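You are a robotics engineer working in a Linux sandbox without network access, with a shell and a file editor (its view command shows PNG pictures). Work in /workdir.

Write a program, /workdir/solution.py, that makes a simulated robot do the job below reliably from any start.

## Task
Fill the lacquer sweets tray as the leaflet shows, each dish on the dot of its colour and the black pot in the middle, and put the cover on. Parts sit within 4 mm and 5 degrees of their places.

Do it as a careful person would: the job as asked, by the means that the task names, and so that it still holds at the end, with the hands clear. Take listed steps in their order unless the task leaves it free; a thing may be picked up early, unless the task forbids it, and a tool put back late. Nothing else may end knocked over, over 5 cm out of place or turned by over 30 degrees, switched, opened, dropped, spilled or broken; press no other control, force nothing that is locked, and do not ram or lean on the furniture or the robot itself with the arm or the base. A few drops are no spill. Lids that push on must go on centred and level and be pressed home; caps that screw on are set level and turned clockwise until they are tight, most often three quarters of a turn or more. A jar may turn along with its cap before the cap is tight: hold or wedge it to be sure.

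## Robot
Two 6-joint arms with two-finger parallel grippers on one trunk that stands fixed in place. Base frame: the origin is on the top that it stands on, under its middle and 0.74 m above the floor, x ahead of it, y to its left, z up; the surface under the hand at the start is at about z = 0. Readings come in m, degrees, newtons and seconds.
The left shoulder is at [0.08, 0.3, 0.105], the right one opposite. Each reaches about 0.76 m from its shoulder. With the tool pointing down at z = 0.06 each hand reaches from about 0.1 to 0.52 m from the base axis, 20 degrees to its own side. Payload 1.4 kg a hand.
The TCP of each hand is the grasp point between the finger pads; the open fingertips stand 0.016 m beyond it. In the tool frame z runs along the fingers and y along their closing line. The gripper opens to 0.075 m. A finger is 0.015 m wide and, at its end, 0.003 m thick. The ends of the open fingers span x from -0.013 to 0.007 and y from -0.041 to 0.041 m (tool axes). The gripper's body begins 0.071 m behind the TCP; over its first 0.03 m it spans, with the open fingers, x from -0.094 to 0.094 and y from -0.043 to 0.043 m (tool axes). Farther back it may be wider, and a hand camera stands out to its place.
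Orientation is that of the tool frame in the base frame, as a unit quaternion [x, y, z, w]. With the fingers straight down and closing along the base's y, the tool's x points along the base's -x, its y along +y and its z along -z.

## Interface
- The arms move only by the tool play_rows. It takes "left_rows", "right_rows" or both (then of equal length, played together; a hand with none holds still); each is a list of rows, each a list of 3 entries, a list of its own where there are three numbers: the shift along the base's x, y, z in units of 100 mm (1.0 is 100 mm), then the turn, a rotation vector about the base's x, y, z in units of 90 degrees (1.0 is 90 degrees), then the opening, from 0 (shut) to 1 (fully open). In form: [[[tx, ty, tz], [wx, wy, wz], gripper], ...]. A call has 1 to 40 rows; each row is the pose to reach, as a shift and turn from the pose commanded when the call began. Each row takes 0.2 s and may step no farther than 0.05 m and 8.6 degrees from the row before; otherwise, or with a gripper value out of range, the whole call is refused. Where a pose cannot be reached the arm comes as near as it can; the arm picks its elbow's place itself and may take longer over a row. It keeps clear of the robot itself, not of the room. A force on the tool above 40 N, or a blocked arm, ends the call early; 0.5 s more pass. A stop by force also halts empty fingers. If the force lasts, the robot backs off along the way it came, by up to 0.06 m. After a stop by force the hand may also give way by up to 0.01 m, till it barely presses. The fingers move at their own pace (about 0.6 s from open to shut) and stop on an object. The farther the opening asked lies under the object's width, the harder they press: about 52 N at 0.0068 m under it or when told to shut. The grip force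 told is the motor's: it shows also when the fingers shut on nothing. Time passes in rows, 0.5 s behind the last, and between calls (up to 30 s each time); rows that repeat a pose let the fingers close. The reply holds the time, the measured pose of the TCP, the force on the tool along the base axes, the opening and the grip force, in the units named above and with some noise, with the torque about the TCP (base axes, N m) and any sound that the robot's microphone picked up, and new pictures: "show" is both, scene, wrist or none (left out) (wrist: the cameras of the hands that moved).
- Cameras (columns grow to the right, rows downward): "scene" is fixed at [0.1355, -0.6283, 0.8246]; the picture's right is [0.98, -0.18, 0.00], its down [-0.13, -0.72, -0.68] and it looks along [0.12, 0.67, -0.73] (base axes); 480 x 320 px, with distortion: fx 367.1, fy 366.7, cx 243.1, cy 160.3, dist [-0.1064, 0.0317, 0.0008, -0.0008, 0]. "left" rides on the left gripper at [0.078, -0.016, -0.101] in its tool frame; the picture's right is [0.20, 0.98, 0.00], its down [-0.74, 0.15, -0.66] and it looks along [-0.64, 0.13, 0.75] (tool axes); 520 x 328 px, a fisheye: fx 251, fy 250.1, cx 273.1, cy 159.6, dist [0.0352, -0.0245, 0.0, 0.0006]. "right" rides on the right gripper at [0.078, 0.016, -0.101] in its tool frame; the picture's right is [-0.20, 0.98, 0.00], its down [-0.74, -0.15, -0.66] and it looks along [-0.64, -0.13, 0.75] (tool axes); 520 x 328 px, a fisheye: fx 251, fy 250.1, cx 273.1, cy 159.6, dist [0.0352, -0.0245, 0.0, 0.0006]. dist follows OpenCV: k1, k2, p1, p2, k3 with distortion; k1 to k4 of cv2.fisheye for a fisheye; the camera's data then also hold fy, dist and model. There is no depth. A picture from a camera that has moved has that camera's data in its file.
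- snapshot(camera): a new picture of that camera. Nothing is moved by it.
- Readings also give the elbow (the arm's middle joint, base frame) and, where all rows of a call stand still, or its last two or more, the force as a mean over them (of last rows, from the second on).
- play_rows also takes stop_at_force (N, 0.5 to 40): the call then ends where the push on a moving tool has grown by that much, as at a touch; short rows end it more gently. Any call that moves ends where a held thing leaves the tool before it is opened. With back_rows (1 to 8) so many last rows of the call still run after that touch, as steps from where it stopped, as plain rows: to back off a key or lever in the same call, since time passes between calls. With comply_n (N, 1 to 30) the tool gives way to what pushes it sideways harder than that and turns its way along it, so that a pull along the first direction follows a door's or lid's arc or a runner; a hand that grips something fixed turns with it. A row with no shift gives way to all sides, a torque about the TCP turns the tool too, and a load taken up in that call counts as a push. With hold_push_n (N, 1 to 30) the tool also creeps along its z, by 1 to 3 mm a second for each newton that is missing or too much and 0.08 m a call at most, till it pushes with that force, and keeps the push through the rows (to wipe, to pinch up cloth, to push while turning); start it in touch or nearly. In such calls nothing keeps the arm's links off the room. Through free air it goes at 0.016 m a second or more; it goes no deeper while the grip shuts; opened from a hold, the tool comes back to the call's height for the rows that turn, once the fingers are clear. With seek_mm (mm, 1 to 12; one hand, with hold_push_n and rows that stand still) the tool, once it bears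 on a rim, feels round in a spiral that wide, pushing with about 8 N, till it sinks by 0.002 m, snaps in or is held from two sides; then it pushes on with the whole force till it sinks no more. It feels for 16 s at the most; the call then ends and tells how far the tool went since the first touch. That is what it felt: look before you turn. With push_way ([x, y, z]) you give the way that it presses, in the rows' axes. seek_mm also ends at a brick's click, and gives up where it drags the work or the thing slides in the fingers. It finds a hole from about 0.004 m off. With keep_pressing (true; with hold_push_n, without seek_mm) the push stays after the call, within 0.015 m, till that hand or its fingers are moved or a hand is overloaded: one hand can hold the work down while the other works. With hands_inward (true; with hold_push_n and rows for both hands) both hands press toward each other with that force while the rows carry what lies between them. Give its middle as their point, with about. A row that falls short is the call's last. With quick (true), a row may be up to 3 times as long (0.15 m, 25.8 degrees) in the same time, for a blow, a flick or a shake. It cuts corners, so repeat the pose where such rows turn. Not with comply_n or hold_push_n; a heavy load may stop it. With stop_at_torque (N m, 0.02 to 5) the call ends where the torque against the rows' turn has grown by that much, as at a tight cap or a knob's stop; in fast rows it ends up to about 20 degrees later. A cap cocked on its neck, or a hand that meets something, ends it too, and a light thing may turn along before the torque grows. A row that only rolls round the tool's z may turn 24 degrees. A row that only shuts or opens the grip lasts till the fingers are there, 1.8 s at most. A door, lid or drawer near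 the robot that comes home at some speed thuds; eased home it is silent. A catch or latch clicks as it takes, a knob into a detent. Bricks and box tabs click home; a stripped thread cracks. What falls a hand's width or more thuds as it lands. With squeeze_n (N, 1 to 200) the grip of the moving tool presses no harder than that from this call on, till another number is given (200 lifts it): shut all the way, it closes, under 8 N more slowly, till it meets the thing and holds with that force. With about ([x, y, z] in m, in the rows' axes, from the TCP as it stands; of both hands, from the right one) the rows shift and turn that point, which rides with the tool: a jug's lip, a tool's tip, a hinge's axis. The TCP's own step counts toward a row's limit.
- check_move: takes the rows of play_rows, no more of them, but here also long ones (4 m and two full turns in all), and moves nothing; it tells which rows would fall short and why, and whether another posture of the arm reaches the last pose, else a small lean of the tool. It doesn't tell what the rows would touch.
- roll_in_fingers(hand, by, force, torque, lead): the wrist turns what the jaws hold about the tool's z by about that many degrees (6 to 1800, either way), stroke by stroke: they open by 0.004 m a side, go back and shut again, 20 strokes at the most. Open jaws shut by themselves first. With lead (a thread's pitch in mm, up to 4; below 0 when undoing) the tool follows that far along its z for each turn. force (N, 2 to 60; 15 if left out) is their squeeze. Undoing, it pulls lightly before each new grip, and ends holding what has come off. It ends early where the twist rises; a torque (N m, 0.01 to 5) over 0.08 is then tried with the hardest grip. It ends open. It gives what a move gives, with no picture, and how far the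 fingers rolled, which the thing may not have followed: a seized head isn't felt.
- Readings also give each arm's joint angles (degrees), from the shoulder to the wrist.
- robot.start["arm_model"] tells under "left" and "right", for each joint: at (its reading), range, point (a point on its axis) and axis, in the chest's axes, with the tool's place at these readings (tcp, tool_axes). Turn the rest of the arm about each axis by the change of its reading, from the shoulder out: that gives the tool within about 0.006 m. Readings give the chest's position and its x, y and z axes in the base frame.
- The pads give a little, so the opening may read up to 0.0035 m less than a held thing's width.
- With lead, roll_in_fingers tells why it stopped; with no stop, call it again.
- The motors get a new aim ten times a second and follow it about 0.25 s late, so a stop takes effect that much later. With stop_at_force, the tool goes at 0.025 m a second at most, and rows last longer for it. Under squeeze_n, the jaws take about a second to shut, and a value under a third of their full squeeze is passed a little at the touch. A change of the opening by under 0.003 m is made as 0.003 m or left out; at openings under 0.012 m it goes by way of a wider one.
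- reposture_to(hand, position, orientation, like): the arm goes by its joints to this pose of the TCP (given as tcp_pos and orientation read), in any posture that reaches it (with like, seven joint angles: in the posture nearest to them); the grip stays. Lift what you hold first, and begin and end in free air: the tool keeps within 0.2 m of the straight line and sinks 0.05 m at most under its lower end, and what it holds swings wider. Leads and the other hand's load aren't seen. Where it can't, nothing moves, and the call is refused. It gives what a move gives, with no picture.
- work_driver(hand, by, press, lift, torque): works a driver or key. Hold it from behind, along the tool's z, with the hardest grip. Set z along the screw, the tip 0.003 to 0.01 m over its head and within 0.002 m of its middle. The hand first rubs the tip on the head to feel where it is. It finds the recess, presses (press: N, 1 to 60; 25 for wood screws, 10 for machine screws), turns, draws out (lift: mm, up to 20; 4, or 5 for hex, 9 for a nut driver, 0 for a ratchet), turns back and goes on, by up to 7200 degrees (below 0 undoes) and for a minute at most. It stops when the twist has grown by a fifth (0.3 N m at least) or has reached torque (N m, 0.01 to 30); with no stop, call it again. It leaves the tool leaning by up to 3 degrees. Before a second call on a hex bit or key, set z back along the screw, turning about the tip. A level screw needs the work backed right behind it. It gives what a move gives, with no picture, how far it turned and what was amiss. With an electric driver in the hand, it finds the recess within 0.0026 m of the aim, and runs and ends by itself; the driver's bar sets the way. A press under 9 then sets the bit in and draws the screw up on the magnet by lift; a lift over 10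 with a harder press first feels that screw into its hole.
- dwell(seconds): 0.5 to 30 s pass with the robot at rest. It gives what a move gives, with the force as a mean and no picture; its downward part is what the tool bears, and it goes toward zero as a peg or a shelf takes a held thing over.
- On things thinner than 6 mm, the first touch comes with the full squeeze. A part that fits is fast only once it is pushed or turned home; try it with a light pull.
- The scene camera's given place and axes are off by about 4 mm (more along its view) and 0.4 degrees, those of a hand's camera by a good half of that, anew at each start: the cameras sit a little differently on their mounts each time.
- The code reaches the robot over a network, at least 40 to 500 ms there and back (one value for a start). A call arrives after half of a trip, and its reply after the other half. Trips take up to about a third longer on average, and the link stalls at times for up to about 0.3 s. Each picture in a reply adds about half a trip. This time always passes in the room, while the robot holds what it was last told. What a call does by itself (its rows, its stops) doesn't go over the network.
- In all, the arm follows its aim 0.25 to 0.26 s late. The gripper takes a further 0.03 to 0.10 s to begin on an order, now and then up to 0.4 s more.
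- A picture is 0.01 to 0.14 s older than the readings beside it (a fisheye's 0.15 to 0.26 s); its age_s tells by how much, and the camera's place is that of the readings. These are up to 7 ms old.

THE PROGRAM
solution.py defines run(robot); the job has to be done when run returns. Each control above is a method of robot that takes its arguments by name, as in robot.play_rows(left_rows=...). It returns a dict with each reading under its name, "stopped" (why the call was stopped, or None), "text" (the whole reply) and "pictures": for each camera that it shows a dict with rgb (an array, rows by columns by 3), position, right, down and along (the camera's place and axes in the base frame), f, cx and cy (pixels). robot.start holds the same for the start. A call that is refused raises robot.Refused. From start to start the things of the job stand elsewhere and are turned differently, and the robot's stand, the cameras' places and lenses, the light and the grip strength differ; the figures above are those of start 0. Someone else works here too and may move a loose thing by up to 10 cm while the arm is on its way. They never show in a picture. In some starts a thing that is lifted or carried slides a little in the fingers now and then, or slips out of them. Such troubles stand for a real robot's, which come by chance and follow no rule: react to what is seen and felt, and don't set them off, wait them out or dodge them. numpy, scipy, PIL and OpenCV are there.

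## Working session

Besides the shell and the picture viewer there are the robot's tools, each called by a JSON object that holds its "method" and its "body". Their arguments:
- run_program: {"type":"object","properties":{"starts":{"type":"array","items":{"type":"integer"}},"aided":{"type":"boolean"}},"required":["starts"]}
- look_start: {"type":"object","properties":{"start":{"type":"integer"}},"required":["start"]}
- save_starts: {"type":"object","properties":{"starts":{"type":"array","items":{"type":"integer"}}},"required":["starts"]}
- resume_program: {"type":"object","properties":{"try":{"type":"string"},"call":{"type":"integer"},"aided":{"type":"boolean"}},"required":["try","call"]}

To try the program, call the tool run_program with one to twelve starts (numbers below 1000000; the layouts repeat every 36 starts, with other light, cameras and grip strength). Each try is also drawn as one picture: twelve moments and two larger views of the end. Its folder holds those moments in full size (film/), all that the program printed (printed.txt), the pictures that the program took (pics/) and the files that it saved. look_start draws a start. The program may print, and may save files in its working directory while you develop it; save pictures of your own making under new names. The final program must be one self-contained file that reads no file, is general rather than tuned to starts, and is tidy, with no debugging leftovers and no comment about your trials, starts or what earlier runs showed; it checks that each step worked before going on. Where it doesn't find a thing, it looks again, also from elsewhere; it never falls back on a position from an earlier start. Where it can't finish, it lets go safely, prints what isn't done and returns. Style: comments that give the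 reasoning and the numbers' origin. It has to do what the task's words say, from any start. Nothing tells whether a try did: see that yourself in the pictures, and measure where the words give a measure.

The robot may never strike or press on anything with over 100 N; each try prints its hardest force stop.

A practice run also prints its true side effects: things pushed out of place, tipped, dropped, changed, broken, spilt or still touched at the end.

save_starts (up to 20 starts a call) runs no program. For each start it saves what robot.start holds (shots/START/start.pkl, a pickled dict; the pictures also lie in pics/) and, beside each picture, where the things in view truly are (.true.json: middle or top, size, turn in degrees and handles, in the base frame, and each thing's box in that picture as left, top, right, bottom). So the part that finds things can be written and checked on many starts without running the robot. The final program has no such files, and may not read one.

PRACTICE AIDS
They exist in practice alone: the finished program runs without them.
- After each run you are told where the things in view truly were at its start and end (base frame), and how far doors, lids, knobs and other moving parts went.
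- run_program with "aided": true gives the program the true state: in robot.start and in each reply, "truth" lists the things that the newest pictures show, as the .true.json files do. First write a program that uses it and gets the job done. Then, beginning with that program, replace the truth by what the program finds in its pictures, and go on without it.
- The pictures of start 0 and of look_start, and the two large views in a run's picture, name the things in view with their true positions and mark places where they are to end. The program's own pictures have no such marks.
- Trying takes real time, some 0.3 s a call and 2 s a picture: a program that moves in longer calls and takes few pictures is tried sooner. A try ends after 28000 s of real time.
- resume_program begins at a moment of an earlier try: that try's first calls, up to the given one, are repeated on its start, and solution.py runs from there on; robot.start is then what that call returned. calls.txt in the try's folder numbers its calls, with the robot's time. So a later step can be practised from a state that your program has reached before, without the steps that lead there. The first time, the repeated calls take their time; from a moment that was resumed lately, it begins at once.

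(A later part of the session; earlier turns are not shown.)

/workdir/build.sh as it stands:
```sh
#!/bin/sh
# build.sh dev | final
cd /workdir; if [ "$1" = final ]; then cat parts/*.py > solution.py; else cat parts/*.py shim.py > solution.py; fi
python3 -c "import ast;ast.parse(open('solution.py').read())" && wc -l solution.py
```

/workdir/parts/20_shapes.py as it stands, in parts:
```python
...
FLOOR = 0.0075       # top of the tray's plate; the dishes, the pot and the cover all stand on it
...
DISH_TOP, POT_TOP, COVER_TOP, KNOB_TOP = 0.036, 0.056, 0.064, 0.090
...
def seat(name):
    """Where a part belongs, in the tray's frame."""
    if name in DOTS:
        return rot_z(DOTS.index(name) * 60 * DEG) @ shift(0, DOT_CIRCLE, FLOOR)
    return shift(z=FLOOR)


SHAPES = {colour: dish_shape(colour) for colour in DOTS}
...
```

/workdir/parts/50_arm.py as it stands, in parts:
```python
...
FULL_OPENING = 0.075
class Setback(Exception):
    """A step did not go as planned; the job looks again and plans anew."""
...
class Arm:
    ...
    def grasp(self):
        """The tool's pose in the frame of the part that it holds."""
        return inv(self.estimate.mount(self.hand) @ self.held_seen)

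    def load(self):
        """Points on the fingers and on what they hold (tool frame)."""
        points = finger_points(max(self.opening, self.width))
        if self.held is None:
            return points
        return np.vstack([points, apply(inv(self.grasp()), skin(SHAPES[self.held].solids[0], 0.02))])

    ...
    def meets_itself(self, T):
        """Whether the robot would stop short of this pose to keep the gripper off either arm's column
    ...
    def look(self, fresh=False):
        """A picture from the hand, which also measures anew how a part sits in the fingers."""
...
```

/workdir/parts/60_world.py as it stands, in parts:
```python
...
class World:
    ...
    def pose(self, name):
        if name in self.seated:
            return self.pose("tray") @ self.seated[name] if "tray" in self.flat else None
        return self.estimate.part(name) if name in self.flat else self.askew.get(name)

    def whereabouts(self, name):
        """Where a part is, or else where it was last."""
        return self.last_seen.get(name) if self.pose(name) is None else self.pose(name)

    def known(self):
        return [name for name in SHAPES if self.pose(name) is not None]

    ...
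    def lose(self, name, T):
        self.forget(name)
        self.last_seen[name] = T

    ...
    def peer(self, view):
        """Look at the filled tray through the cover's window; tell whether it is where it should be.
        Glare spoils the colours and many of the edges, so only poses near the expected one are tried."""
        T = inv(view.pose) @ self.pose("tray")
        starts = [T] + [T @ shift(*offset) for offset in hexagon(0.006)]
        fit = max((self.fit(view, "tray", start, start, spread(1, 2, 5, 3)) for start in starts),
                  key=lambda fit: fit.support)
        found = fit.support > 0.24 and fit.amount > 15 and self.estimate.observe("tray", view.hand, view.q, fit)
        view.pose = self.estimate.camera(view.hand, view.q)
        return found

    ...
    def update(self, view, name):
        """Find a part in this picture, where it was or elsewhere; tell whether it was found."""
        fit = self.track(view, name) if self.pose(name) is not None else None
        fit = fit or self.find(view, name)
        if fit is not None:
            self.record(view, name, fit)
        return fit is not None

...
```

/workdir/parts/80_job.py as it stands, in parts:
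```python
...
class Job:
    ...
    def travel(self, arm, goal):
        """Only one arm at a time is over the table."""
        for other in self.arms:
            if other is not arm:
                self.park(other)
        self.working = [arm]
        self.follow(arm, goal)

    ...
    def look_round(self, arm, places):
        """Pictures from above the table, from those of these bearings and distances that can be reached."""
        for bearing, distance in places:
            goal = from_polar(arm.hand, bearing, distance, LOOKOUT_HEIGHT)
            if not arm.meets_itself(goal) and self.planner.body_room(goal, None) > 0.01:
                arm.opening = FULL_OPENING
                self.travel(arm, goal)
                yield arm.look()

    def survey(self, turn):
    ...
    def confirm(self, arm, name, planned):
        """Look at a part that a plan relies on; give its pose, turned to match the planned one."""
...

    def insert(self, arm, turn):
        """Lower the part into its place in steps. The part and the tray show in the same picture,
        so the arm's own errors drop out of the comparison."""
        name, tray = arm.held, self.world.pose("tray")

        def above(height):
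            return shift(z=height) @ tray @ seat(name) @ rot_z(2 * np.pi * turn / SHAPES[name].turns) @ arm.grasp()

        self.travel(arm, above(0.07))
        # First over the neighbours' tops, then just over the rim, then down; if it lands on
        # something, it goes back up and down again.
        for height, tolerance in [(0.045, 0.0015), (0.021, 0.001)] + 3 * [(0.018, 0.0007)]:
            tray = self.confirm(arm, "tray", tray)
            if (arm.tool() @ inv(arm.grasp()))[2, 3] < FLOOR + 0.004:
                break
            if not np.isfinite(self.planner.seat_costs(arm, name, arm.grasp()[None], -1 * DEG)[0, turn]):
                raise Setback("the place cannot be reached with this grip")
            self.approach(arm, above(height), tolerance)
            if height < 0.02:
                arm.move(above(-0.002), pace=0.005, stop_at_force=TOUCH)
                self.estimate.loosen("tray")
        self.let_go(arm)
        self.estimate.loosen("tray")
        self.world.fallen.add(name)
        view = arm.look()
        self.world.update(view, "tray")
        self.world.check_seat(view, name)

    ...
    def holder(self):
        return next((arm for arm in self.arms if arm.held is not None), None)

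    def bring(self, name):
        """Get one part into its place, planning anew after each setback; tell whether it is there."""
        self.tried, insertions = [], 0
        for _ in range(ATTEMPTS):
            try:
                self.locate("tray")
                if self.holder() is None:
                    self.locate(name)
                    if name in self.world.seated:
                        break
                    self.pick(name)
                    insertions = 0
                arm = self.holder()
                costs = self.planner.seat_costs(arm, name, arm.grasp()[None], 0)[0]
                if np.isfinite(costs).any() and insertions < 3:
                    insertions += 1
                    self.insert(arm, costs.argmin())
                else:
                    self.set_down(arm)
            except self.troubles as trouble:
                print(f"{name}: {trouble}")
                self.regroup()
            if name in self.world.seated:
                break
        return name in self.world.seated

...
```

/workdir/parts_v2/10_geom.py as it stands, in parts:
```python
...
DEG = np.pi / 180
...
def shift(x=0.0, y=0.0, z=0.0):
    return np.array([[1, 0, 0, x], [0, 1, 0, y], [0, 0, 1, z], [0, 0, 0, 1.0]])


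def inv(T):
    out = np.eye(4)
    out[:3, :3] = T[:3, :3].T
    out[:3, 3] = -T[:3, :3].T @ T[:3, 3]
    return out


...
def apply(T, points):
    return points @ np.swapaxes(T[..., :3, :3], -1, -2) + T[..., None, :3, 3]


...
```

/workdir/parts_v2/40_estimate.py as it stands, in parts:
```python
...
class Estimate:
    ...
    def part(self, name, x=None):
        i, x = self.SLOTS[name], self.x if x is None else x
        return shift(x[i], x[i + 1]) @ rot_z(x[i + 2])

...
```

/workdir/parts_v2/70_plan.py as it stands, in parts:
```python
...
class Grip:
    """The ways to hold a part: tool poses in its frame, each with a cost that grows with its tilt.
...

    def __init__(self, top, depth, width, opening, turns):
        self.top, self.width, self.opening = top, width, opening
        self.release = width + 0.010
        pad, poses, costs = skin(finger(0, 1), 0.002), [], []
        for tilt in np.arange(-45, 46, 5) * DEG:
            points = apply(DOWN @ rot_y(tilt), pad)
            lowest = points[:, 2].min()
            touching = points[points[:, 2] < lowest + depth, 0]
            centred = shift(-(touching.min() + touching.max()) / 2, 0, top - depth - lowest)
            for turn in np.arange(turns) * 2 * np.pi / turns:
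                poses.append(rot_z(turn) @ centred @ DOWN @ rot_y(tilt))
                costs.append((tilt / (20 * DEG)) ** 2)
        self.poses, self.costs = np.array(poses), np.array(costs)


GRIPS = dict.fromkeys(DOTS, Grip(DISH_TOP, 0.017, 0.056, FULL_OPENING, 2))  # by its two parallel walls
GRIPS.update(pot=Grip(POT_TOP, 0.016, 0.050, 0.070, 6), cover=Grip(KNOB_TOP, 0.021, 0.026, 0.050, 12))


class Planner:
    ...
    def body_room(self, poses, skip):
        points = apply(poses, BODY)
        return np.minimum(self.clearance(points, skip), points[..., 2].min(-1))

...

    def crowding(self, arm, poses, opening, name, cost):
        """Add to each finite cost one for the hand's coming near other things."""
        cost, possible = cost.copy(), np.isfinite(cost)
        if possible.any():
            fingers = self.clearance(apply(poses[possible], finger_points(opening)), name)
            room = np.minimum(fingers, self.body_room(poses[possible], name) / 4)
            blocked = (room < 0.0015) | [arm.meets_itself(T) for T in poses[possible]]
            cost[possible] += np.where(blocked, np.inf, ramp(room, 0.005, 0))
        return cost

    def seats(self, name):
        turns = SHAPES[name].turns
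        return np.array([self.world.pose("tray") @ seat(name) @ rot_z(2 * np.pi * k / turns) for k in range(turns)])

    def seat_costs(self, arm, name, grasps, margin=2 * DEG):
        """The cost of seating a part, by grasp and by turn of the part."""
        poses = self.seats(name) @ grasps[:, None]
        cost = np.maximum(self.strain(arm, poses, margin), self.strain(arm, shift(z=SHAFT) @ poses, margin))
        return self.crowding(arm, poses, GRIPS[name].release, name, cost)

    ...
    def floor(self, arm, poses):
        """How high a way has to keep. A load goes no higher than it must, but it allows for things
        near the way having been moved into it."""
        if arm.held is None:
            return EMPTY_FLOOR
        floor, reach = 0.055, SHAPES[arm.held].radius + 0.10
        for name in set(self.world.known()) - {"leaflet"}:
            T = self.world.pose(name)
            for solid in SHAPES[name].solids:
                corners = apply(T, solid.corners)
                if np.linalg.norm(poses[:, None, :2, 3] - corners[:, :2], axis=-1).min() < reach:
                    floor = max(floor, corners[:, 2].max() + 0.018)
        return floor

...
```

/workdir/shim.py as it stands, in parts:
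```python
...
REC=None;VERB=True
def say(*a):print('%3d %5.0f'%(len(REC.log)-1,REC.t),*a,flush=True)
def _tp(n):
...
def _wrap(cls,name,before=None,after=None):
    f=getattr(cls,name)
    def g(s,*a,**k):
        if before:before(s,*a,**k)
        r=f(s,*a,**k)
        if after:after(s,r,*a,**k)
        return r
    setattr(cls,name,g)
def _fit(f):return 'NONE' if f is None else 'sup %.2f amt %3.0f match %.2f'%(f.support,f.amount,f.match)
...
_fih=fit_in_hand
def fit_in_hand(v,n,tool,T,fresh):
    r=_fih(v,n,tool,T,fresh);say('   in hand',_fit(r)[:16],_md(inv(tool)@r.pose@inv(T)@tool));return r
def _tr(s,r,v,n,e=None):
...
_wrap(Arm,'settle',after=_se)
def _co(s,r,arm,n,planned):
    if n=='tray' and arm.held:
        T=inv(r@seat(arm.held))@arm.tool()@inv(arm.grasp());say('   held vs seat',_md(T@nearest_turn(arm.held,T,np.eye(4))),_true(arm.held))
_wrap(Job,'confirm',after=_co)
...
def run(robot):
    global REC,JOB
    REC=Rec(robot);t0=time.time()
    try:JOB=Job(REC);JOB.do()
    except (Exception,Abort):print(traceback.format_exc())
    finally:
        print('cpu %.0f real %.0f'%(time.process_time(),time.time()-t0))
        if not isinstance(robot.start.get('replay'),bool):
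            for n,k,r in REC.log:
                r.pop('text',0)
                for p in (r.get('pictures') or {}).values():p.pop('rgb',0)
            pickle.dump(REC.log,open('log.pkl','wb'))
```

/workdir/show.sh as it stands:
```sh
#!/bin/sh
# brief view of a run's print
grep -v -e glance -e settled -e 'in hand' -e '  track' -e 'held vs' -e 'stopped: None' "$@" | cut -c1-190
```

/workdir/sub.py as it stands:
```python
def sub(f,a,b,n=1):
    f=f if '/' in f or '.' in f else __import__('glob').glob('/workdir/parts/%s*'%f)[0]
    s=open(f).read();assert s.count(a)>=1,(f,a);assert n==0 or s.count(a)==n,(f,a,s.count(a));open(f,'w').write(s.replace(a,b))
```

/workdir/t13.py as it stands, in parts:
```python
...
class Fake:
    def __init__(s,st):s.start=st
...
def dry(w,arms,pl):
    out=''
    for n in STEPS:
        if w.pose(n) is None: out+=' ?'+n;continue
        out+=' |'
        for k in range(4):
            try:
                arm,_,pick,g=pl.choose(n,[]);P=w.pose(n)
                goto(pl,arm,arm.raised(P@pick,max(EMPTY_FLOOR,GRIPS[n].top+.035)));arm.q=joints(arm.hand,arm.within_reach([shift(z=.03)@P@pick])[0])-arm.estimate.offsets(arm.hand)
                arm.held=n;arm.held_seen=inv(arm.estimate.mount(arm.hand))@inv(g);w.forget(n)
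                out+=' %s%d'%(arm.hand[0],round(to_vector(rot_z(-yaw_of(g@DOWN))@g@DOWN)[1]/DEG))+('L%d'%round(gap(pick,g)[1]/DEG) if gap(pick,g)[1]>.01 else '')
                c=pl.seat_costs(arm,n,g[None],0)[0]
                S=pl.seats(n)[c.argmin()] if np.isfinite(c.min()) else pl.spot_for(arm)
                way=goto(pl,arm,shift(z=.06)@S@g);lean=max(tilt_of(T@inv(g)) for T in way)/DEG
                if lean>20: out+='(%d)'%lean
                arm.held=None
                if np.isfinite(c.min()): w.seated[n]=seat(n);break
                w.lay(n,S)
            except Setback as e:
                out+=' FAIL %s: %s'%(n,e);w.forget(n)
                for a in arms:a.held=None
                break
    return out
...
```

```bash
cd /workdir && cat > e3.py <<'EOF'
from sub import sub
sub('60','fit.support > 0.24 and','fit.support > 0.22 and')
sub('70','def __init__(self, top, depth, width, opening, turns):','def __init__(self, top, depth, width, opening, turns, easy_tilt=20):')
sub('70','(tilt / (20 * DEG)) ** 2','(tilt / (easy_tilt * DEG)) ** 2')
sub('70','''GRIPS.update(pot=Grip(POT_TOP, 0.016, 0.050, 0.070, 6), cover=Grip(KNOB_TOP, 0.021, 0.026, 0.050, 12))
''','''GRIPS["pot"] = Grip(POT_TOP, 0.016, 0.050, 0.070, 6)
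GRIPS["cover"] = Grip(KNOB_TOP, 0.021, 0.026, 0.050, 12, easy_tilt=12)  # a tilted hand sees less through it
''')
sub('70','def crowding(self, arm, poses, opening, name, cost):','def crowding(self, arm, poses, opening, name, cost, margin=0.0015):')
sub('70','blocked = (room < 0.0015) |','blocked = (room < margin) |')
sub('70','''        turns = SHAPES[name].turns
        return np.array([self.world.pose("tray") @ seat(name) @''','''        tray, turns = self.world.whereabouts("tray"), SHAPES[name].turns
        return np.array([tray @ seat(name) @''')
sub('70','''grasps, margin=2 * DEG):
        """The cost of seating a part, by grasp and by turn of the part."""
        poses = self.seats(name) @ grasps[:, None]
''','''grasps, leeway=0):
        """The cost of seating a part, by grasp and by turn of the part. A plan keeps margins from
        the joints' limits and the neighbours; `leeway` gives them up once the part is in hand."""
        poses, margin = self.seats(name) @ grasps[:, None], (2 - leeway) * DEG
''')
sub('70','GRIPS[name].release, name, cost)','GRIPS[name].release, name, cost, 0.0015 * (1 - leeway))')
sub('70','''        near the way having been moved into it."""''','''        near the way having been moved into it, and for missing things, which may be anywhere."""''')
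sub('70','''        for name in set(self.world.known()) - {"leaflet"}:
            T = self.world.pose(name)
            for solid in SHAPES[name].solids:
                corners = apply(T, solid.corners)
                if np.linalg.norm(''','''        for name in set(SHAPES) - {"leaflet", arm.held}:
            T = self.world.pose(name)
            for solid in SHAPES[name].solids:
                corners = apply(shift(z=FLOOR) if T is None else T, solid.corners)
                if T is None or np.linalg.norm(''')
sub('80','''            if not arm.meets_itself(goal) and self.planner.body_room(goal, None) > 0.01:
                arm.opening = FULL_OPENING
                self.travel(arm, goal)
                yield arm.look()
''','''            if self.planner.body_room(goal, None) > 0.01:
                arm.opening = FULL_OPENING
                try:
                    self.travel(arm, goal)
                except self.troubles as trouble:
                    print(f"looking round: {trouble}")
                    continue
                yield arm.look()
''')
sub('80','''    def insert(self, arm, turn):''','''    def insert(self, arm, turn, first_try):''')
sub('80','''        for height, tolerance in [(0.045, 0.0015), (0.021, 0.001)] + 3 * [(0.018, 0.0007)]:
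            tray = self.confirm(arm, "tray", tray)
''','''        for step, (height, tolerance) in enumerate([(0.045, 0.0015), (0.021, 0.001)] + 3 * [(0.018, 0.0007)]):
            if name != "cover":
                self.confirm(arm, "tray", tray)
            elif not self.world.peer(arm.look()) and step == 0 and first_try:
                self.world.lose("tray", tray)  # the other hand will tell whether it is gone or under glare
                raise Setback("the tray does not show through the cover")
            tray = self.world.pose("tray")
''')
sub('80','arm.grasp()[None], -1 * DEG)[0, turn]','arm.grasp()[None], leeway=3)[0, turn]')
sub('80','arm.grasp()[None], 0)[0]','arm.grasp()[None], leeway=2)[0]')
sub('80','self.insert(arm, costs.argmin())','self.insert(arm, costs.argmin(), insertions == 1)')
sub('80','''        self.world.update(view, "tray")
        self.world.check_seat''','''        if name == "cover":
            self.world.peer(view)
        else:
            self.world.update(view, "tray")
        self.world.check_seat''')
sub('t13.py','g[None],0)','g[None],2)')
# shim: diagnostics to a file
sub('shim.py',"def say(*a):print('%3d %5.0f'%(len(REC.log)-1,REC.t),*a,flush=True)","""import builtins
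DIAG=[];BRIEF=[]
def say(*a):
    DIAG.append(' '.join(['%3d %5.0f'%(len(REC.log)-1,REC.t),*map(str,a)]))
def print(*a):say('!!',*a);BRIEF.append(' '.join(map(str,a))[-1500 if 'Traceback' in str(a) else 0:][:1500 if 'Traceback' in str(a) else 70])""")
sub('shim.py','''def fit_in_hand(v,n,tool,T,fresh):
    r=_fih(v,n,tool,T,fresh);say('   in hand',''','''def fit_in_hand(v,n,tool,w,T,fresh):
    r=_fih(v,n,tool,w,T,fresh);say('   in hand'+' FRESH'*fresh,''')
sub('shim.py','''def _co(s,r,arm,n,planned):
    if n=='tray' and arm.held:
        T=inv(r@seat(arm.held))''','''LAST=[None]
_wrap(World,'fit',after=lambda s,r,*a,**k:LAST.append(r))
def _pe(s,r,v):
    say('   peer',r,_fit(max(LAST[-7:],key=lambda f:f.support)));del LAST[:]
    if JOB.holder():_co(0,s.pose('tray'),JOB.holder(),'tray',0)
_wrap(World,'peer',after=_pe)
def _co(s,r,arm,n,planned):
    if n=='tray' and arm.held:
        T=inv(r@seat(arm.held))''')
sub('shim.py','''        if not isinstance(robot.start.get('replay'),bool):
''','''        builtins.print('\\n'.join(BRIEF[-8:]))
        if not isinstance(robot.start.get('replay'),bool):
            open('diag.txt','w').write('\\n'.join(DIAG)+'\\n')
''')
EOF
python3 e3.py && ./build.sh dev && time python3 t13.py
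```

```text
1758 solution.py
 0  4s  | l5 l0 | l0 | l0 | l0 | l0 | l0 | l-20 | r-20
 1  6s  | l-15 | l0 | l0 l0 | l0 l0 ?white | l0 | l0 | r10 l0
 2  8s  | l-30 | l0 | l10 | l-15 l0 | l0 | l-5 | l0 | r-10 l0
 3  5s  | l-5 | l-10 | l0 l0 | l0 | l15 | r0 | r-15 | r5
 4  4s  | l0 | l0 | l0 | l0 | l0 | r0 | l0 | r-20
 5  6s  | l0 | l0 | l-10 | l0 l-5 | l-10 | r-25 | l-10 | r0 l-10
 6  5s  | r0 | l-10 | l-35 | l0 r-10 | l5 | r0 l-15 | r10 | r-15
 7  7s  | l0 | l20 | l5L5 | l0 | l0 | l-10 | l5 | r5 l0
 8  7s  | l5 | l-5 | l-5 l0 | l-5 | l0 l0 | l-10 | l10 | r0 l5
 9  7s  | l0 | l0 l0 | l0 | l0 | l5 | r0 l0 | l-25 | r0 l5
10  7s  | l-5 | l-15 l0 | l-10L10 | l0 | l0 | r5 | l-15 | r0 l5
11  4s  | l0 | l0 | l5 l0 | l10L5 | l-5 | l0 | l0 | l10L5
12  4s  | l0 | l-15 | l-10 | l0 | l5 | r0 | l0 | r-10
13  4s  | r-5 | r0 | r5 | l0 | l5 r0 | r0 | r5 | r0
14  3s  | l0 | l-5 | l0 r-10 | l-10 | l-15 | r0 r-20 | l-15 | r-25
15  4s  | r10 | r-15 | r-5 | l-35 r0 | r-5 | r0 | r-20 | r5
16  7s  | l-5 l-5 | l-15 | r0 | l0 | l0 r-5 | r25 r0 | l30 | r10(28)
17  4s  | r0 | l0 | l25 | l-20 | l0 | r0 l-10 | l10(22) | r15(38)
18  3s  | l-15 | l0 ?orange | l0 | l0 | r20 | l-10 | r-15
19  5s  | r0 | r0 | l0 r5 | l0 r-5 | l0 | r-10 | l-35 | r5(20)
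20  4s  | r-5 | r0 r0 | r-5 | r-5 | r0 | r0 r0 | l5 r5 | r5
21  5s  | r-20 | l-10L5 | l0 | l0 | l-10 r-5 | r20 | l5 | r-10
22  5s  | r5 | l0 l-10 | l0 l0 | l-5 | r5 | r0 | l0 | r0
23 10s  | l0 l0 | l0 | l-5 l0 | l0 | l0 | l-5 | l-25 | r0 l5
24  5s  | r0 | l-25 r10(24) | r0 | l5 | l0 r0 | r0 | r15(25) | r0
25  5s  | r10 | l-5 | r-10 | l0 l-5 | l-5 | r0 | l-10 | r0
26  6s  | l0 | l0 | l0 | l10 | l-5 ?blue | l-10 | r5 l5(20)
27  6s  | r5 r0 | r0 | r0 | l0 r0 | l-20 | r0 r0 | r-20 | r0
28  4s  | r-15 | l0 r-5 | l-10 | l-25 | l-15 | r5 l0 | l-20 | r-15
29  4s  | r0 | r5 | r-5 | l5 | l0 r0 | r10 | l-20 | r5(24)
30  4s  | l-10 | l-10 | l0 l0 | l-10 | l10 | r0 | r-25 | r-10
31  5s  | r0 | l0 l-10 | r-20 | l-5 | r0 | r0 r0 | l-25 | r0
32  5s  | r0 | l5 | l0 | l-5 | l0 | r0 | l0 | r0
33  4s  | r0 r-15 | l-25 | l-5 | l-15 | r5 | r-5 | l-15 | r10
34  3s  | l-5 | l-10 | l-25 | l-10 | l-25 | r5 r0 r-15 | l-25 | r-20
35  3s  | r20(20) | l0 r15 | r-15 | l5 | r-10 | r-5 | l-25 | r15
real	3m2.219s
user	3m0.315s
sys	0m1.645s
```

{"method": "run_program", "body": {"starts": [0,2,3,8,21,27], "aided": true}}

```text
start 0: the program ran to its end; ended at 595 s after 310 calls; force stops 0; side effects: none; picture: runs/016_start0/film.png
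truly, at the start (base frame, m): lacquer sweets tray middle [0.349, 0.096, 0.012], turned -87.0 degrees; red sweets dish middle [0.184, 0.213, 0.018], turned -88.0 degrees; yellow sweets dish middle [0.142, 0.032, 0.018], turned 138.0 degrees; green sweets dish middle [0.294, 0.319, 0.018], turned -100.0 degrees; orange sweets dish middle [0.44, 0.314, 0.018], turned -154.0 degrees; blue sweets dish middle [0.068, -0.151, 0.018], turned 24.0 degrees; white sweets dish middle [0.183, 0.416, 0.018], turned -77.0 degrees; melon seed pot middle [0.55, 0.141, 0.028], turned -99.0 degrees; lacquer cover middle [0.4, -0.198, 0.045], turned -112.0 degrees; leaflet middle [0.706, 0.05, 0.133], turned -93.0 degrees
truly, at the end (base frame, m): lacquer sweets tray middle [0.349, 0.096, 0.012], turned -87.0 degrees; red sweets dish middle [0.408, 0.1, 0.026], turned -87.0 degrees; yellow sweets dish middle [0.375, 0.148, 0.026], turned -27.0 degrees; green sweets dish middle [0.316, 0.144, 0.026], turned 34.0 degrees; orange sweets dish middle [0.291, 0.094, 0.026], turned 93.0 degrees; blue sweets dish middle [0.068, -0.151, 0.018], turned 24.0 degrees; white sweets dish middle [0.38, 0.047, 0.026], turned -147.0 degrees; melon seed pot middle [0.55, 0.141, 0.028], turned -99.0 degrees; lacquer cover middle [0.4, -0.198, 0.045], turned -112.0 degrees
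blue: left hand out of reach, approached as far as the arm can
blue: right hand out of reach, approached as far as the arm can
blue: left hand out of reach, approached as far as the arm can
blue: right hand out of reach, approached as far as the arm can
blue: left hand out of reach, approached as far as the arm can
blue: right hand out of reach, approached as far as the arm can
Not in place: blue, pot, cover
cpu 72 real 836

start 2: the program ran to its end; ended at 557 s after 314 calls; force stops 0; side effects: none; picture: runs/016_start2/film.png
truly, at the start (base frame, m): lacquer sweets tray middle [0.294, 0.206, 0.012], turned -84.0 degrees; red sweets dish middle [0.487, 0.278, 0.018], turned -8.0 degrees; yellow sweets dish middle [0.104, 0.025, 0.018], turned -96.0 degrees; green sweets dish middle [0.471, 0.592, 0.018], turned -123.0 degrees; orange sweets dish middle [0.426, 0.408, 0.018], turned 67.0 degrees; blue sweets dish middle [0.152, -0.164, 0.018], turned 118.0 degrees; white sweets dish middle [0.189, 0.479, 0.018], turned -81.0 degrees; melon seed pot middle [0.295, 0.474, 0.028], turned 85.0 degrees; lacquer cover middle [0.48, -0.102, 0.045], turned -124.0 degrees; leaflet middle [0.679, 0.289, 0.133], turned -86.0 degrees
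truly, at the end (base frame, m): lacquer sweets tray middle [0.294, 0.206, 0.012], turned -84.0 degrees; red sweets dish middle [0.351, 0.212, 0.026], turned -85.0 degrees; yellow sweets dish middle [0.317, 0.26, 0.026], turned -23.0 degrees; green sweets dish middle [0.259, 0.252, 0.026], turned 36.0 degrees; orange sweets dish middle [0.236, 0.2, 0.026], turned 97.0 degrees; blue sweets dish middle [0.27, 0.153, 0.026], turned 156.0 degrees; white sweets dish middle [0.328, 0.158, 0.026], turned -144.0 degrees; melon seed pot middle [0.294, 0.206, 0.036], turned -83.0 degrees; lacquer cover middle [0.294, 0.206, 0.053], turned 96.0 degrees; leaflet middle [0.679, 0.289, 0.133], turned -86.0 degrees
The tray is filled and covered.
cpu 80 real 890

start 3: the program ran to its end; ended at 548 s after 292 calls; force stops 0; side effects: none; picture: runs/016_start3/film.png
truly, at the start (base frame, m): lacquer sweets tray middle [0.355, -0.016, 0.012], turned -91.0 degrees; red sweets dish middle [0.334, 0.205, 0.018], turned 89.0 degrees; yellow sweets dish middle [0.165, -0.032, 0.018], turned -78.0 degrees; green sweets dish middle [0.51, 0.214, 0.018], turned 82.0 degrees; orange sweets dish middle [0.42, 0.34, 0.018], turned 48.0 degrees; blue sweets dish middle [0.153, -0.162, 0.018], turned -47.0 degrees; white sweets dish middle [0.252, 0.382, 0.018], turned -107.0 degrees; melon seed pot middle [0.519, -0.094, 0.028], turned 104.0 degrees; lacquer cover middle [0.432, -0.307, 0.045], turned -80.0 degrees; leaflet middle [0.714, 0.061, 0.133], turned -97.0 degrees
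truly, at the end (base frame, m): lacquer sweets tray middle [0.355, -0.016, 0.012], turned -91.0 degrees; red sweets dish middle [0.413, -0.016, 0.026], turned -91.0 degrees; yellow sweets dish middle [0.384, 0.035, 0.026], turned -31.0 degrees; green sweets dish middle [0.327, 0.036, 0.026], turned 29.0 degrees; orange sweets dish middle [0.296, -0.014, 0.026], turned 89.0 degrees; blue sweets dish middle [0.325, -0.066, 0.026], turned 149.0 degrees; white sweets dish middle [0.383, -0.067, 0.026], turned -150.0 degrees; melon seed pot middle [0.355, -0.015, 0.036], turned 88.0 degrees; lacquer cover middle [0.355, -0.015, 0.053], turned -31.0 degrees
red: it slipped out of the fingers
red: the red is no longer there
cover: the fingers did not close on the part
The tray is filled and covered.
cpu 85 real 902

start 8: the program ran to its end; ended at 560 s after 378 calls; force stops 0; side effects: none; picture: runs/016_start8/film.png
truly, at the start (base frame, m): lacquer sweets tray middle [0.409, 0.147, 0.012], turned -175.0 degrees; red sweets dish middle [0.297, 0.469, 0.018], turned 171.0 degrees; yellow sweets dish middle [0.428, -0.04, 0.018], turned -114.0 degrees; green sweets dish middle [0.347, 0.355, 0.018], turned 122.0 degrees; orange sweets dish middle [0.492, 0.494, 0.018], turned -102.0 degrees; blue sweets dish middle [0.093, -0.091, 0.018], turned 168.0 degrees; white sweets dish middle [0.159, 0.212, 0.018], turned -110.0 degrees; melon seed pot middle [0.575, 0.383, 0.028], turned 7.0 degrees; lacquer cover middle [0.405, -0.273, 0.045], turned 84.0 degrees
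truly, at the end (base frame, m): lacquer sweets tray middle [0.4, 0.122, 0.012], turned -175.0 degrees; red sweets dish middle [0.405, 0.063, 0.026], turned -175.0 degrees; yellow sweets dish middle [0.453, 0.097, 0.026], turned -114.0 degrees; green sweets dish middle [0.448, 0.157, 0.026], turned -55.0 degrees; orange sweets dish middle [0.394, 0.181, 0.026], turned 5.0 degrees; blue sweets dish middle [0.347, 0.146, 0.026], turned 66.0 degrees; white sweets dish middle [0.352, 0.089, 0.026], turned 125.0 degrees; melon seed pot middle [0.4, 0.121, 0.036], turned -54.0 degrees; lacquer cover middle [0.399, 0.122, 0.053], turned -115.0 degrees
cover: the fingers did not close on the part
The tray is filled and covered.
cpu 77 real 956

start 21: the program ran to its end; ended at 537 s after 261 calls; force stops 0; side effects: none; picture: runs/016_start21/film.png
truly, at the start (base frame, m): lacquer sweets tray middle [0.36, 0.0, 0.012], turned -90.0 degrees; red sweets dish middle [0.267, 0.352, 0.018], turned 131.0 degrees; yellow sweets dish middle [0.229, -0.219, 0.018], turned -9.0 degrees; green sweets dish middle [0.463, 0.431, 0.018], turned 132.0 degrees; orange sweets dish middle [0.413, 0.243, 0.018], turned -90.0 degrees; blue sweets dish middle [0.185, -0.355, 0.018], turned -178.0 degrees; white sweets dish middle [0.068, 0.11, 0.018], turned 85.0 degrees; melon seed pot middle [0.277, 0.221, 0.028], turned 133.0 degrees; lacquer cover middle [0.435, -0.395, 0.045], turned 112.0 degrees; leaflet middle [0.698, 0.071, 0.133], turned -83.0 degrees
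truly, at the end (base frame, m): lacquer sweets tray middle [0.36, 0.001, 0.012], turned -90.0 degrees; red sweets dish middle [0.418, 0.001, 0.026], turned -90.0 degrees; yellow sweets dish middle [0.388, 0.052, 0.026], turned -30.0 degrees; green sweets dish middle [0.329, 0.052, 0.026], turned 30.0 degrees; orange sweets dish middle [0.301, 0.003, 0.026], turned 90.0 degrees; blue sweets dish middle [0.331, -0.05, 0.026], turned 150.0 degrees; white sweets dish middle [0.388, -0.049, 0.026], turned -150.0 degrees; melon seed pot middle [0.36, 0.002, 0.036], turned 29.0 degrees; lacquer cover middle [0.359, 0.001, 0.053], turned -151.0 degrees
The tray is filled and covered.
cpu 73 real 894

start 27: the program ran to its end; ended at 453 s after 295 calls; force stops 0; side effects: none; picture: runs/016_start27/film.png
truly, at the start (base frame, m): lacquer sweets tray middle [0.326, -0.132, 0.012], turned -2.0 degrees; red sweets dish middle [0.161, 0.063, 0.018], turned 97.0 degrees; yellow sweets dish middle [0.23, -0.309, 0.018], turned -179.0 degrees; green sweets dish middle [0.04, 0.13, 0.018], turned -65.0 degrees; orange sweets dish middle [0.334, 0.077, 0.018], turned -49.0 degrees; blue sweets dish middle [0.191, -0.517, 0.018], turned -103.0 degrees; white sweets dish middle [0.342, 0.221, 0.018], turned -70.0 degrees; melon seed pot middle [0.523, -0.033, 0.028], turned 21.0 degrees; lacquer cover middle [0.49, -0.396, 0.045], turned -84.0 degrees; leaflet middle [0.718, -0.017, 0.133], turned -76.0 degrees
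truly, at the end (base frame, m): lacquer sweets tray middle [0.326, -0.132, 0.012], turned -2.0 degrees; red sweets dish middle [0.327, -0.073, 0.026], turned -2.0 degrees; yellow sweets dish middle [0.276, -0.102, 0.026], turned 58.0 degrees; green sweets dish middle [0.275, -0.158, 0.026], turned 118.0 degrees; orange sweets dish middle [0.323, -0.19, 0.026], turned 178.0 degrees; blue sweets dish middle [0.376, -0.163, 0.026], turned -122.0 degrees; white sweets dish middle [0.378, -0.104, 0.026], turned -61.0 degrees; melon seed pot middle [0.326, -0.131, 0.036], turned -63.0 degrees; lacquer cover middle [0.327, -0.132, 0.053], turned -62.0 degrees
The tray is filled and covered.
cpu 73 real 795
```

```bash
cd /workdir && ./show.sh runs/016_start0/diag.txt | grep -A22 'pick blue' | head -50; for s in 3 8; do echo; grep -B8 -A12 'did not close' runs/016_start$s/diag.txt | cut -c1-170; done
```

```text
194   327 == pick blue left tilt 0 lean 5 open 75 at [ 74.8 -158.0   0.0] q [-93.4  44.5  63.6  67.5  -2.3  62.3]
199   344    play left {} stopped: left hand out of reach, approached as far as the arm can width 74.6 F [ -0.8   0.0   1.3] [ -0.1   0.1   0.0][ -0.1  -0.0  -6.2]
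199   344 !! blue: left hand out of reach, approached as far as the arm can
200   344 == pick blue right tilt 0 lean 0 open 75 at [ 74.9 -158.2   0.0] q [ 72.0 -20.8 142.2  58.6   0.0  47.4]
205   361    play right {} stopped: right hand out of reach, approached as far as the arm can width 74.9 F [  0.1  -1.5   1.5] [ -0.4  -0.0  -0.6][  1.2  -2.0 -13.3]
205   361 !! blue: right hand out of reach, approached as far as the arm can
206   361    check right 0.075 : row 17, 18, 19, 20 (row 17: the arm would meet the robot's body; short by 0.009 m and 0.0 degrees; no clear posture reaches the last pose from here)
207   361    check right 0.075 : row 17, 18, 19, 20 (row 17: the arm would meet the robot's body; short by 0.011 m and 0.0 degrees; no clear posture reaches the last pose from here)
208   361    check right 0.075 short: row 18, 19, 20 (row 18: the arm would meet the robot's body; short by 0.01 m and 0.0 degrees; no clear posture reaches the last pose from here)
209   361    check right 0.066 : row 17, 18, 19, 20 (row 17: the arm would meet the robot's body; short by 0.009 m and 0.0 degrees; no clear posture reaches the last pose from here)
210   361    check right 0.066 : row 17, 18, 19, 20 (row 17: the arm would meet the robot's body; short by 0.011 m and 0.0 degrees; no clear posture reaches the last pose from here)
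211   361    check right 0.075 d fall short: row 20 (row 20: the arm would meet the robot's body; short by 0.033 m and 0.0 degrees; no clear posture reaches the last pose from here)
212   361    check right 0.075 d fall short: row 20 (row 20: the arm would meet the robot's body; short by 0.031 m and 0.0 degrees; no clear posture reaches the last pose from here)
213   361 == pick blue left tilt 10 lean 5 open 75 at [ 75.3 -157.6   0.0] q [-90.2  39.4  71.0  60.8   6.9  64.2]
220   384    play left {} stopped: left hand out of reach, approached as far as the arm can width 74.6 F [  0.2  -2.7   1.7] [  0.2   0.4  -0.0][  0.7  -0.7  -2.9]
220   384 !! blue: left hand out of reach, approached as far as the arm can
221   384 == pick blue right tilt 10 lean 0 open 75 at [ 75.3 -157.5   0.0] q [ 80.0 -27.9 144.8  57.4   8.2  54.9]
226   402    play right {} stopped: right hand out of reach, approached as far as the arm can width 74.9 F [ -0.7   1.7   1.3] [ -0.2   0.5  -0.3][ -0.2  -0.2  -9.8]
226   402 !! blue: right hand out of reach, approached as far as the arm can
227   402    check right 0.075 t: row 17, 18, 19, 20 (row 17: the arm would meet the robot's body; short by 0.01 m and 0.0 degrees; no clear posture reaches the last pose from here)
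228   402    check right 0.075 ll short: row 19, 20 (row 19: the arm would meet the robot's body; short by 0.005 m and 0.0 degrees; no clear posture reaches the last pose from here)
229   402    check right 0.066 t: row 17, 18, 19, 20 (row 17: the arm would meet the robot's body; short by 0.01 m and 0.0 degrees; no clear posture reaches the last pose from here)
230   402 == pick blue right tilt 5 lean 5 open 75 at [ 75.6 -157.3   0.0] q [ 95.5 -24.4 143.7  67.1  -3.1 -109.6]
236   417    play right {} stopped: right hand out of reach, approached as far as the arm can width 74.9 F [ -1.0   0.8  -0.8] [ -0.0   0.5   0.1][  0.7   1.7  -8.1]
236   417 !! blue: right hand out of reach, approached as far as the arm can
237   417    check right 0.075 ll short: row 19, 20 (row 19: the arm would meet the robot's body; short by 0.012 m and 0.0 degrees; no clear posture reaches the last pose from here)
238   417    check right 0.066 ll short: row 19, 20 (row 19: the arm would meet the robot's body; short by 0.012 m and 0.0 degrees; no clear posture reaches the last pose from here)
239   417 == pick blue left tilt 25 lean 0 open 75 at [ 74.9 -157.0   0.0] q [-84.3  38.6  72.5  60.3  23.6  69.4]
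244   438    play left {} stopped: left hand out of reach, approached as far as the arm can width 74.6 F [ -0.4  -2.7   2.3] [  0.0   0.3  -0.1][ -1.2  -1.1  -4.6]
244   438 !! blue: left hand out of reach, approached as far as the arm can
245   438 == pick blue right tilt 10 lean 0 open 75 at [ 74.9 -157.0   0.0] q [ 66.2 -12.3 139.0  60.8  -6.6  41.3]
250   456    play right {} stopped: right hand out of reach, approached as far as the arm can width 74.9 F [  0.3  -0.8   0.9] [  0.2  -0.3  -0.4][  2.2  -0.3 -12.0]
250   456 !! blue: right hand out of reach, approached as far as the arm can
251   456    check right 0.075 : row 17, 18, 19, 20 (row 17: the arm would meet the robot's body; short by 0.011 m and 0.0 degrees; no clear posture reaches the last pose from here)
252   456    check right 0.075 t: row 17, 18, 19, 20 (row 17: the arm would meet the robot's body; short by 0.01 m and 0.0 degrees; no clear posture reaches the last pose from here)
253   456    check right 0.075 : row 17, 18, 19, 20 (row 17: the arm would meet the robot's body; short by 0.011 m and 0.0 degrees; no clear posture reaches the last pose from here)
254   456    check right 0.066 : row 17, 18, 19, 20 (row 17: the arm would meet the robot's body; short by 0.011 m and 0.0 degrees; no clear posture reaches the last pose from here)
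255   456 == pick blue right tilt 10 lean 0 open 75 at [ 74.7 -156.9   0.0] q [ 88.3 -27.3 144.5  67.3  -9.0 -116.6]
259   469    play right {} stopped: right hand out of reach, approached as far as the arm can width 74.9 F [ -0.5   1.1   2.0] [  0.6   0.6   0.2][ -1.4   1.2  -9.7]
259   469 !! blue: right hand out of reach, approached as far as the arm can
260   469    check right 0.075 ll short: row 19, 20 (row 19: the arm would meet the robot's body; short by 0.012 m and 0.0 degrees; no clear posture reaches the last pose from here)
261   469    check right 0.075 all short: row 19, 20 (row 19: the arm would meet the robot's body; short by 0.01 m and 0.0 degrees; no clear posture reaches the last pose from here)
262   469    check right 0.075 ll short: row 19, 20 (row 19: the arm would meet the robot's body; short by 0.011 m and 0.0 degrees; no clear posture reaches the last pose from here)
263   469    check right 0.066 ll short: row 19, 20 (row 19: the arm would meet the robot's body; short by 0.012 m and 0.0 degrees; no clear posture reaches the last pose from here)
264   469 == pick blue left tilt 35 lean 0 open 75 at [ 74.8 -156.7   0.0] q [-80.9  36.3  78.3  54.8  33.6  71.4]
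269   492    play left {} stopped: left hand out of reach, approached as far as the arm can width 74.6 F [  1.7  -4.2   0.8] [ -0.0   0.3  -0.5][ -3.1   0.8  -6.8]
269   492 !! blue: left hand out of reach, approached as far as the arm can
270   492 == pick blue right tilt 0 lean 0 open 75 at [ 74.8 -156.7   0.0] q [ 72.2 -20.4 142.0  58.4   0.0  47.7]
275   510    play right {} stopped: right hand out of reach, approached as far as the arm can width 74.9 F [ -0.8   0.4   1.5] [ -0.0   0.3  -0.3][  1.4  -0.3 -13.9]
275   510 !! blue: right hand out of reach, approached as far as the arm can

255   474    in seat pot sup 0.70 amt  58 match 0.39 [ -0.0  -0.3  -0.5][  0.6  -0.1   0.4]
255   474 ** inspect pot seated TRUE [ -1.0  -0.0   0.5] yaw -1 tilt 0
256   474 == pick cover right tilt 5 lean 0 open 50 at [423.1 -307.3   0.0] q [  6.2  25.8  82.9  73.6   4.5 -63.4]
258   480    track cover sup 0.78 amt  93 match 0.61 [ -0.1   0.2   0.2][ -1.1  -2.7   2.3]
260   482    track cover sup 0.74 amt  86 match 0.56 [  0.2   0.1   0.2][ -1.0  -0.6   1.4]
263   488    play right {'stop_at_force': 15} stopped: None width 49.6 F [  0.1   0.0   1.3] [ -0.2   0.1  -0.2][ -0.5  -0.1  -2.0]
264   489    settled [  0.1   0.4  -0.2][ -0.8   0.0   0.7] F [  5.2   0.6   2.2]
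265   492    play right {'squeeze_n': 30} stopped: None width 31.3 F [ -5.1   0.0  -0.2] 
265   492 !! cover: the fingers did not close on the part
267   494 == pick cover right tilt 5 lean 0 open 50 at [423.4 -307.8   0.0] q [ -9.3  17.4  94.5  67.1  -4.9 101.1]
269   503    track cover sup 0.84 amt  98 match 0.61 [ -0.8   0.2  -0.0][  2.7  -0.1   1.1]
271   506    track cover sup 0.86 amt  98 match 0.64 [ -0.4   0.5  -0.1][  1.5   0.6   0.1]
273   510    play right {'stop_at_force': 15} stopped: None width 50.2 F [ -0.5  -0.1   1.6] [  0.2  -0.1   0.0][ -0.6  -2.1  -1.3]
274   511    settled [  0.3  -0.0   0.0][ -0.3  -0.7   0.8] F [ -3.2   0.6   0.2]
275   514    play right {'squeeze_n': 30} stopped: None width 25.2 F [  4.8  -0.4   3.0] 
277   516    in hand FRESH sup 0.88 amt 113 [ -0.5  -1.4   0.4][ -8.0   0.7  -1.5]
277   516 == insert cover
279   521    in hand sup 0.83 amt 107 [  0.0   0.0   0.0][ -0.1  -0.0  -0.0]
279   521    peer True sup 0.38 amt  82 match 0.21
279   521    held vs seat [  0.1   0.2  -0.1][ -1.5  -1.9  68.4] TRUE [ -2.0  -2.0  65.5] yaw 0 tilt 0
281   526    settled [  0.1  -0.3   0.0][  0.1   0.7  -0.7] F [  7.7   6.2   0.5]

335   488    play right {'stop_at_force': 15} stopped: stopped in row 5 (right hand): the force on the tool changed by as much as was asked; the commanded pose now lies o
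338   492    track cover sup 0.89 amt 110 match 0.68 [  0.3  -0.1  -0.1][ -1.3   0.5   2.4]
339   492 == pick cover left tilt 0 lean 0 open 50 at [220.0 -99.1   0.0] q [-63.1  34.0  69.4  76.6  -0.0 -102.4]
343   505    track cover sup 0.82 amt 103 match 0.63 [ -0.8   0.7   0.6][ -1.3  -6.2   6.1]
346   508    track cover sup 0.80 amt  99 match 0.56 [ -0.0   0.4  -0.0][ -2.6  -0.2   3.2]
348   511    play left {'stop_at_force': 15} stopped: None width 49.5 F [  2.5  -5.6   2.4] [ -0.7  -0.2   0.2][  0.5   0.6   2.1]
349   512    settled [ -0.0  -0.3  -0.0][  0.1   0.5   1.3] F [  3.9  -5.8   1.9]
350   515    play left {'squeeze_n': 30} stopped: None width 31.4 F [  2.3  -6.3   1.3] 
350   515 !! cover: the fingers did not close on the part
352   517 == pick cover left tilt 5 lean 0 open 50 at [220.3 -100.7   0.0] q [-67.2  42.9  53.9  78.4  -1.4 -16.7]
354   522    track cover sup 0.94 amt 113 match 0.68 [ -0.3   1.0   0.1][ -2.7  -2.5   6.6]
357   525    track cover sup 0.96 amt 114 match 0.70 [  0.1   0.7   0.0][ -0.1   0.1   3.2]
359   528    play left {'stop_at_force': 15} stopped: None width 50.2 F [  3.3  -5.7   2.5] [  0.1   0.1   0.1][  0.6   0.6   0.9]
359   528    settled [  0.1   0.1   0.1][  0.6   0.6   0.9] F [  3.3  -5.7   2.5]
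360   531    play left {'squeeze_n': 30} stopped: None width 25.4 F [ -2.0   5.1  -0.3] 
362   533    in hand FRESH sup 0.95 amt 119 [  0.5   0.2  -0.0][ -0.8  -0.3  -2.3]
362   533 == insert cover
364   537    in hand sup 0.93 amt 117 [ -0.0  -0.0   0.0][ -0.0  -0.0  -0.0]
364   537    peer True sup 0.70 amt 137 match 0.45
364   537    held vs seat [  0.3   1.3   0.2][ -4.2  -2.4  73.7] TRUE [ -2.3  -2.8  70.5] yaw 1 tilt 2
366   540    settled [ -0.1   0.0   0.3][  0.6   0.8  -0.0] F [ -3.3   2.3  -4.6]
```

View /workdir/runs/016_start0/film.png

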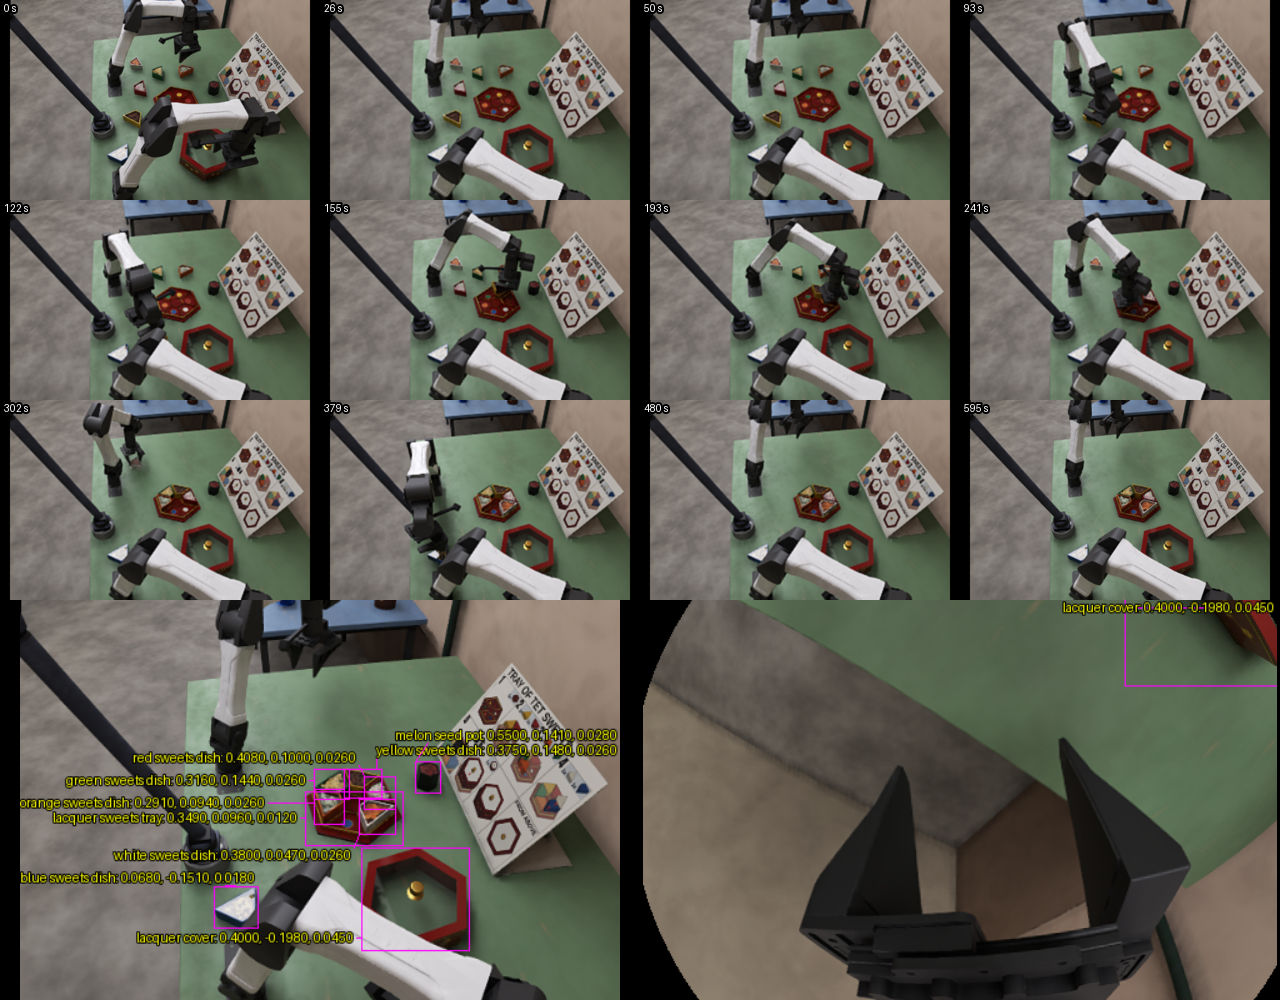

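```bash
cd /workdir && python3 - <<'EOF'
import pickle
L=pickle.load(open('runs/016_start0/log.pkl','rb'))
for i in list(range(194,206))+[213,220,221,226]:
    n,k,r=L[i]
    print(i,n,[ (a,len(b)) if 'rows' in a else (a,b) for a,b in k.items() if a not in('like','orientation')],{a:b for a,b in r.items() if a not in('pictures','truth','t') and not any(x in a for x in('ft_','orient','elbow','chest','grasp','width','angles'))})
EOF
```

```text
194 check_move [('left_rows', 20)] {'stopped': None, 'left hand would fall short': 'row 16, 17, 18, 19, 20 (row 16: joint 4 at its end (1 is at the shoulder); short by 0.029 m and 335.0 degrees; no clear posture reaches the last pose from here)'}
195 play_rows [('left_rows', 28)] {'stopped': None, 'right_tcp_pos': [0.2985, -0.4964, 0.1451], 'right_mean force': [0.05, 0.02, -0.23], "left joints allow a turn about the tool's z of": [50.0, 0.0]}
196 snapshot [('camera', 'left')] {'stopped': None, 'taken': ''}
197 play_rows [('left_rows', 7)] {'stopped': None, 'right_tcp_pos': [0.2985, -0.4964, 0.1451], 'right_mean force': [0.11, -0.08, 0.2], "left joints allow a turn about the tool's z of": [0.0, -100.0]}
198 snapshot [('camera', 'left')] {'stopped': None, 'taken': ''}
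199 play_rows [('left_rows', 3)] {'stopped': None, 'left hand out of reach, approached as far as the arm can': "row 1 (row 1: the arm would meet the robot's body; short by 0.004 m and 0.0 degrees)", 'right_tcp_pos': [0.2985, -0.4964, 0.1451], "left joints allow a turn about the tool's z of": [0.0, -100.0]}
200 check_move [('right_rows', 20)] {'stopped': None, 'right hand would fall short': 'row 14, 15, 16, 17, 18, 19, 20 (row 14: the arm would meet the other arm; short by 0.025 m and 4.0 degrees; no clear posture reaches the last pose from here)'}
201 play_rows [('left_rows', 36)] {'stopped': None, 'right_tcp_pos': [0.2986, -0.4964, 0.1451], 'right_mean force': [0.5, -0.04, 0.13], "left joints allow a turn about the tool's z of": [120.0, -120.0]}
202 reposture_to [('hand', 'left'), ('position', [0.2924913824417774, 0.4986503724951456, 0.153026638123507])] {'stopped': None, 'right_tcp_pos': [0.2985, -0.4965, 0.1451]}
203 play_rows [('right_rows', 22)] {'stopped': None, 'right_tcp_pos': [0.0727, -0.1601, 0.1236], 'right_mean force': [1.1, 2.15, 1.85], "right joints allow a turn about the tool's z of": [70.0, -190.0]}
204 snapshot [('camera', 'right')] {'stopped': None, 'taken': ''}
205 play_rows [('right_rows', 9)] {'stopped': None, 'right_tcp_pos': [0.0725, -0.1587, 0.0758], 'right hand out of reach, approached as far as the arm can': "row 6 (row 6: the arm would meet the robot's body; short by 0.005 m and 0.0 degrees)", "right joints allow a turn about the tool's z of": [40.0, -100.0]}
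213 check_move [('left_rows', 20)] {'stopped': None, 'left hand would fall short': 'row 15, 16, 17, 18, 19, 20 (row 15: the arm would meet the other arm; short by 0.04 m and 8.0 degrees; no clear posture reaches the last pose from here)'}
220 play_rows [('left_rows', 3)] {'stopped': None, 'left hand out of reach, approached as far as the arm can': "row 3 (row 3: the arm would meet the robot's body; short by 0.003 m and 0.0 degrees)", 'right_tcp_pos': [0.3022, -0.4986, 0.1463], 'right_mean force': [-1.42, 1.42, -0.9], "left joints allow a turn about the tool's z of": [50.0, -190.0]}
221 check_move [('right_rows', 20)] {'stopped': None, 'right hand would fall short': 'row 12, 13, 14, 15, 16, 17, 18, 19, 20 (row 12: the arm would meet the other arm; short by 0.006 m and 1.0 degrees; no clear posture reaches the last pose from here)'}
226 play_rows [('right_rows', 10)] {'stopped': None, 'right_tcp_pos': [0.0738, -0.156, 0.0743], 'right hand out of reach, approached as far as the arm can': "row 8 (row 8: the arm would meet the robot's body; short by 0.009 m and 0.0 degrees)", "right joints allow a turn about the tool's z of": [0.0, -60.0]}
```

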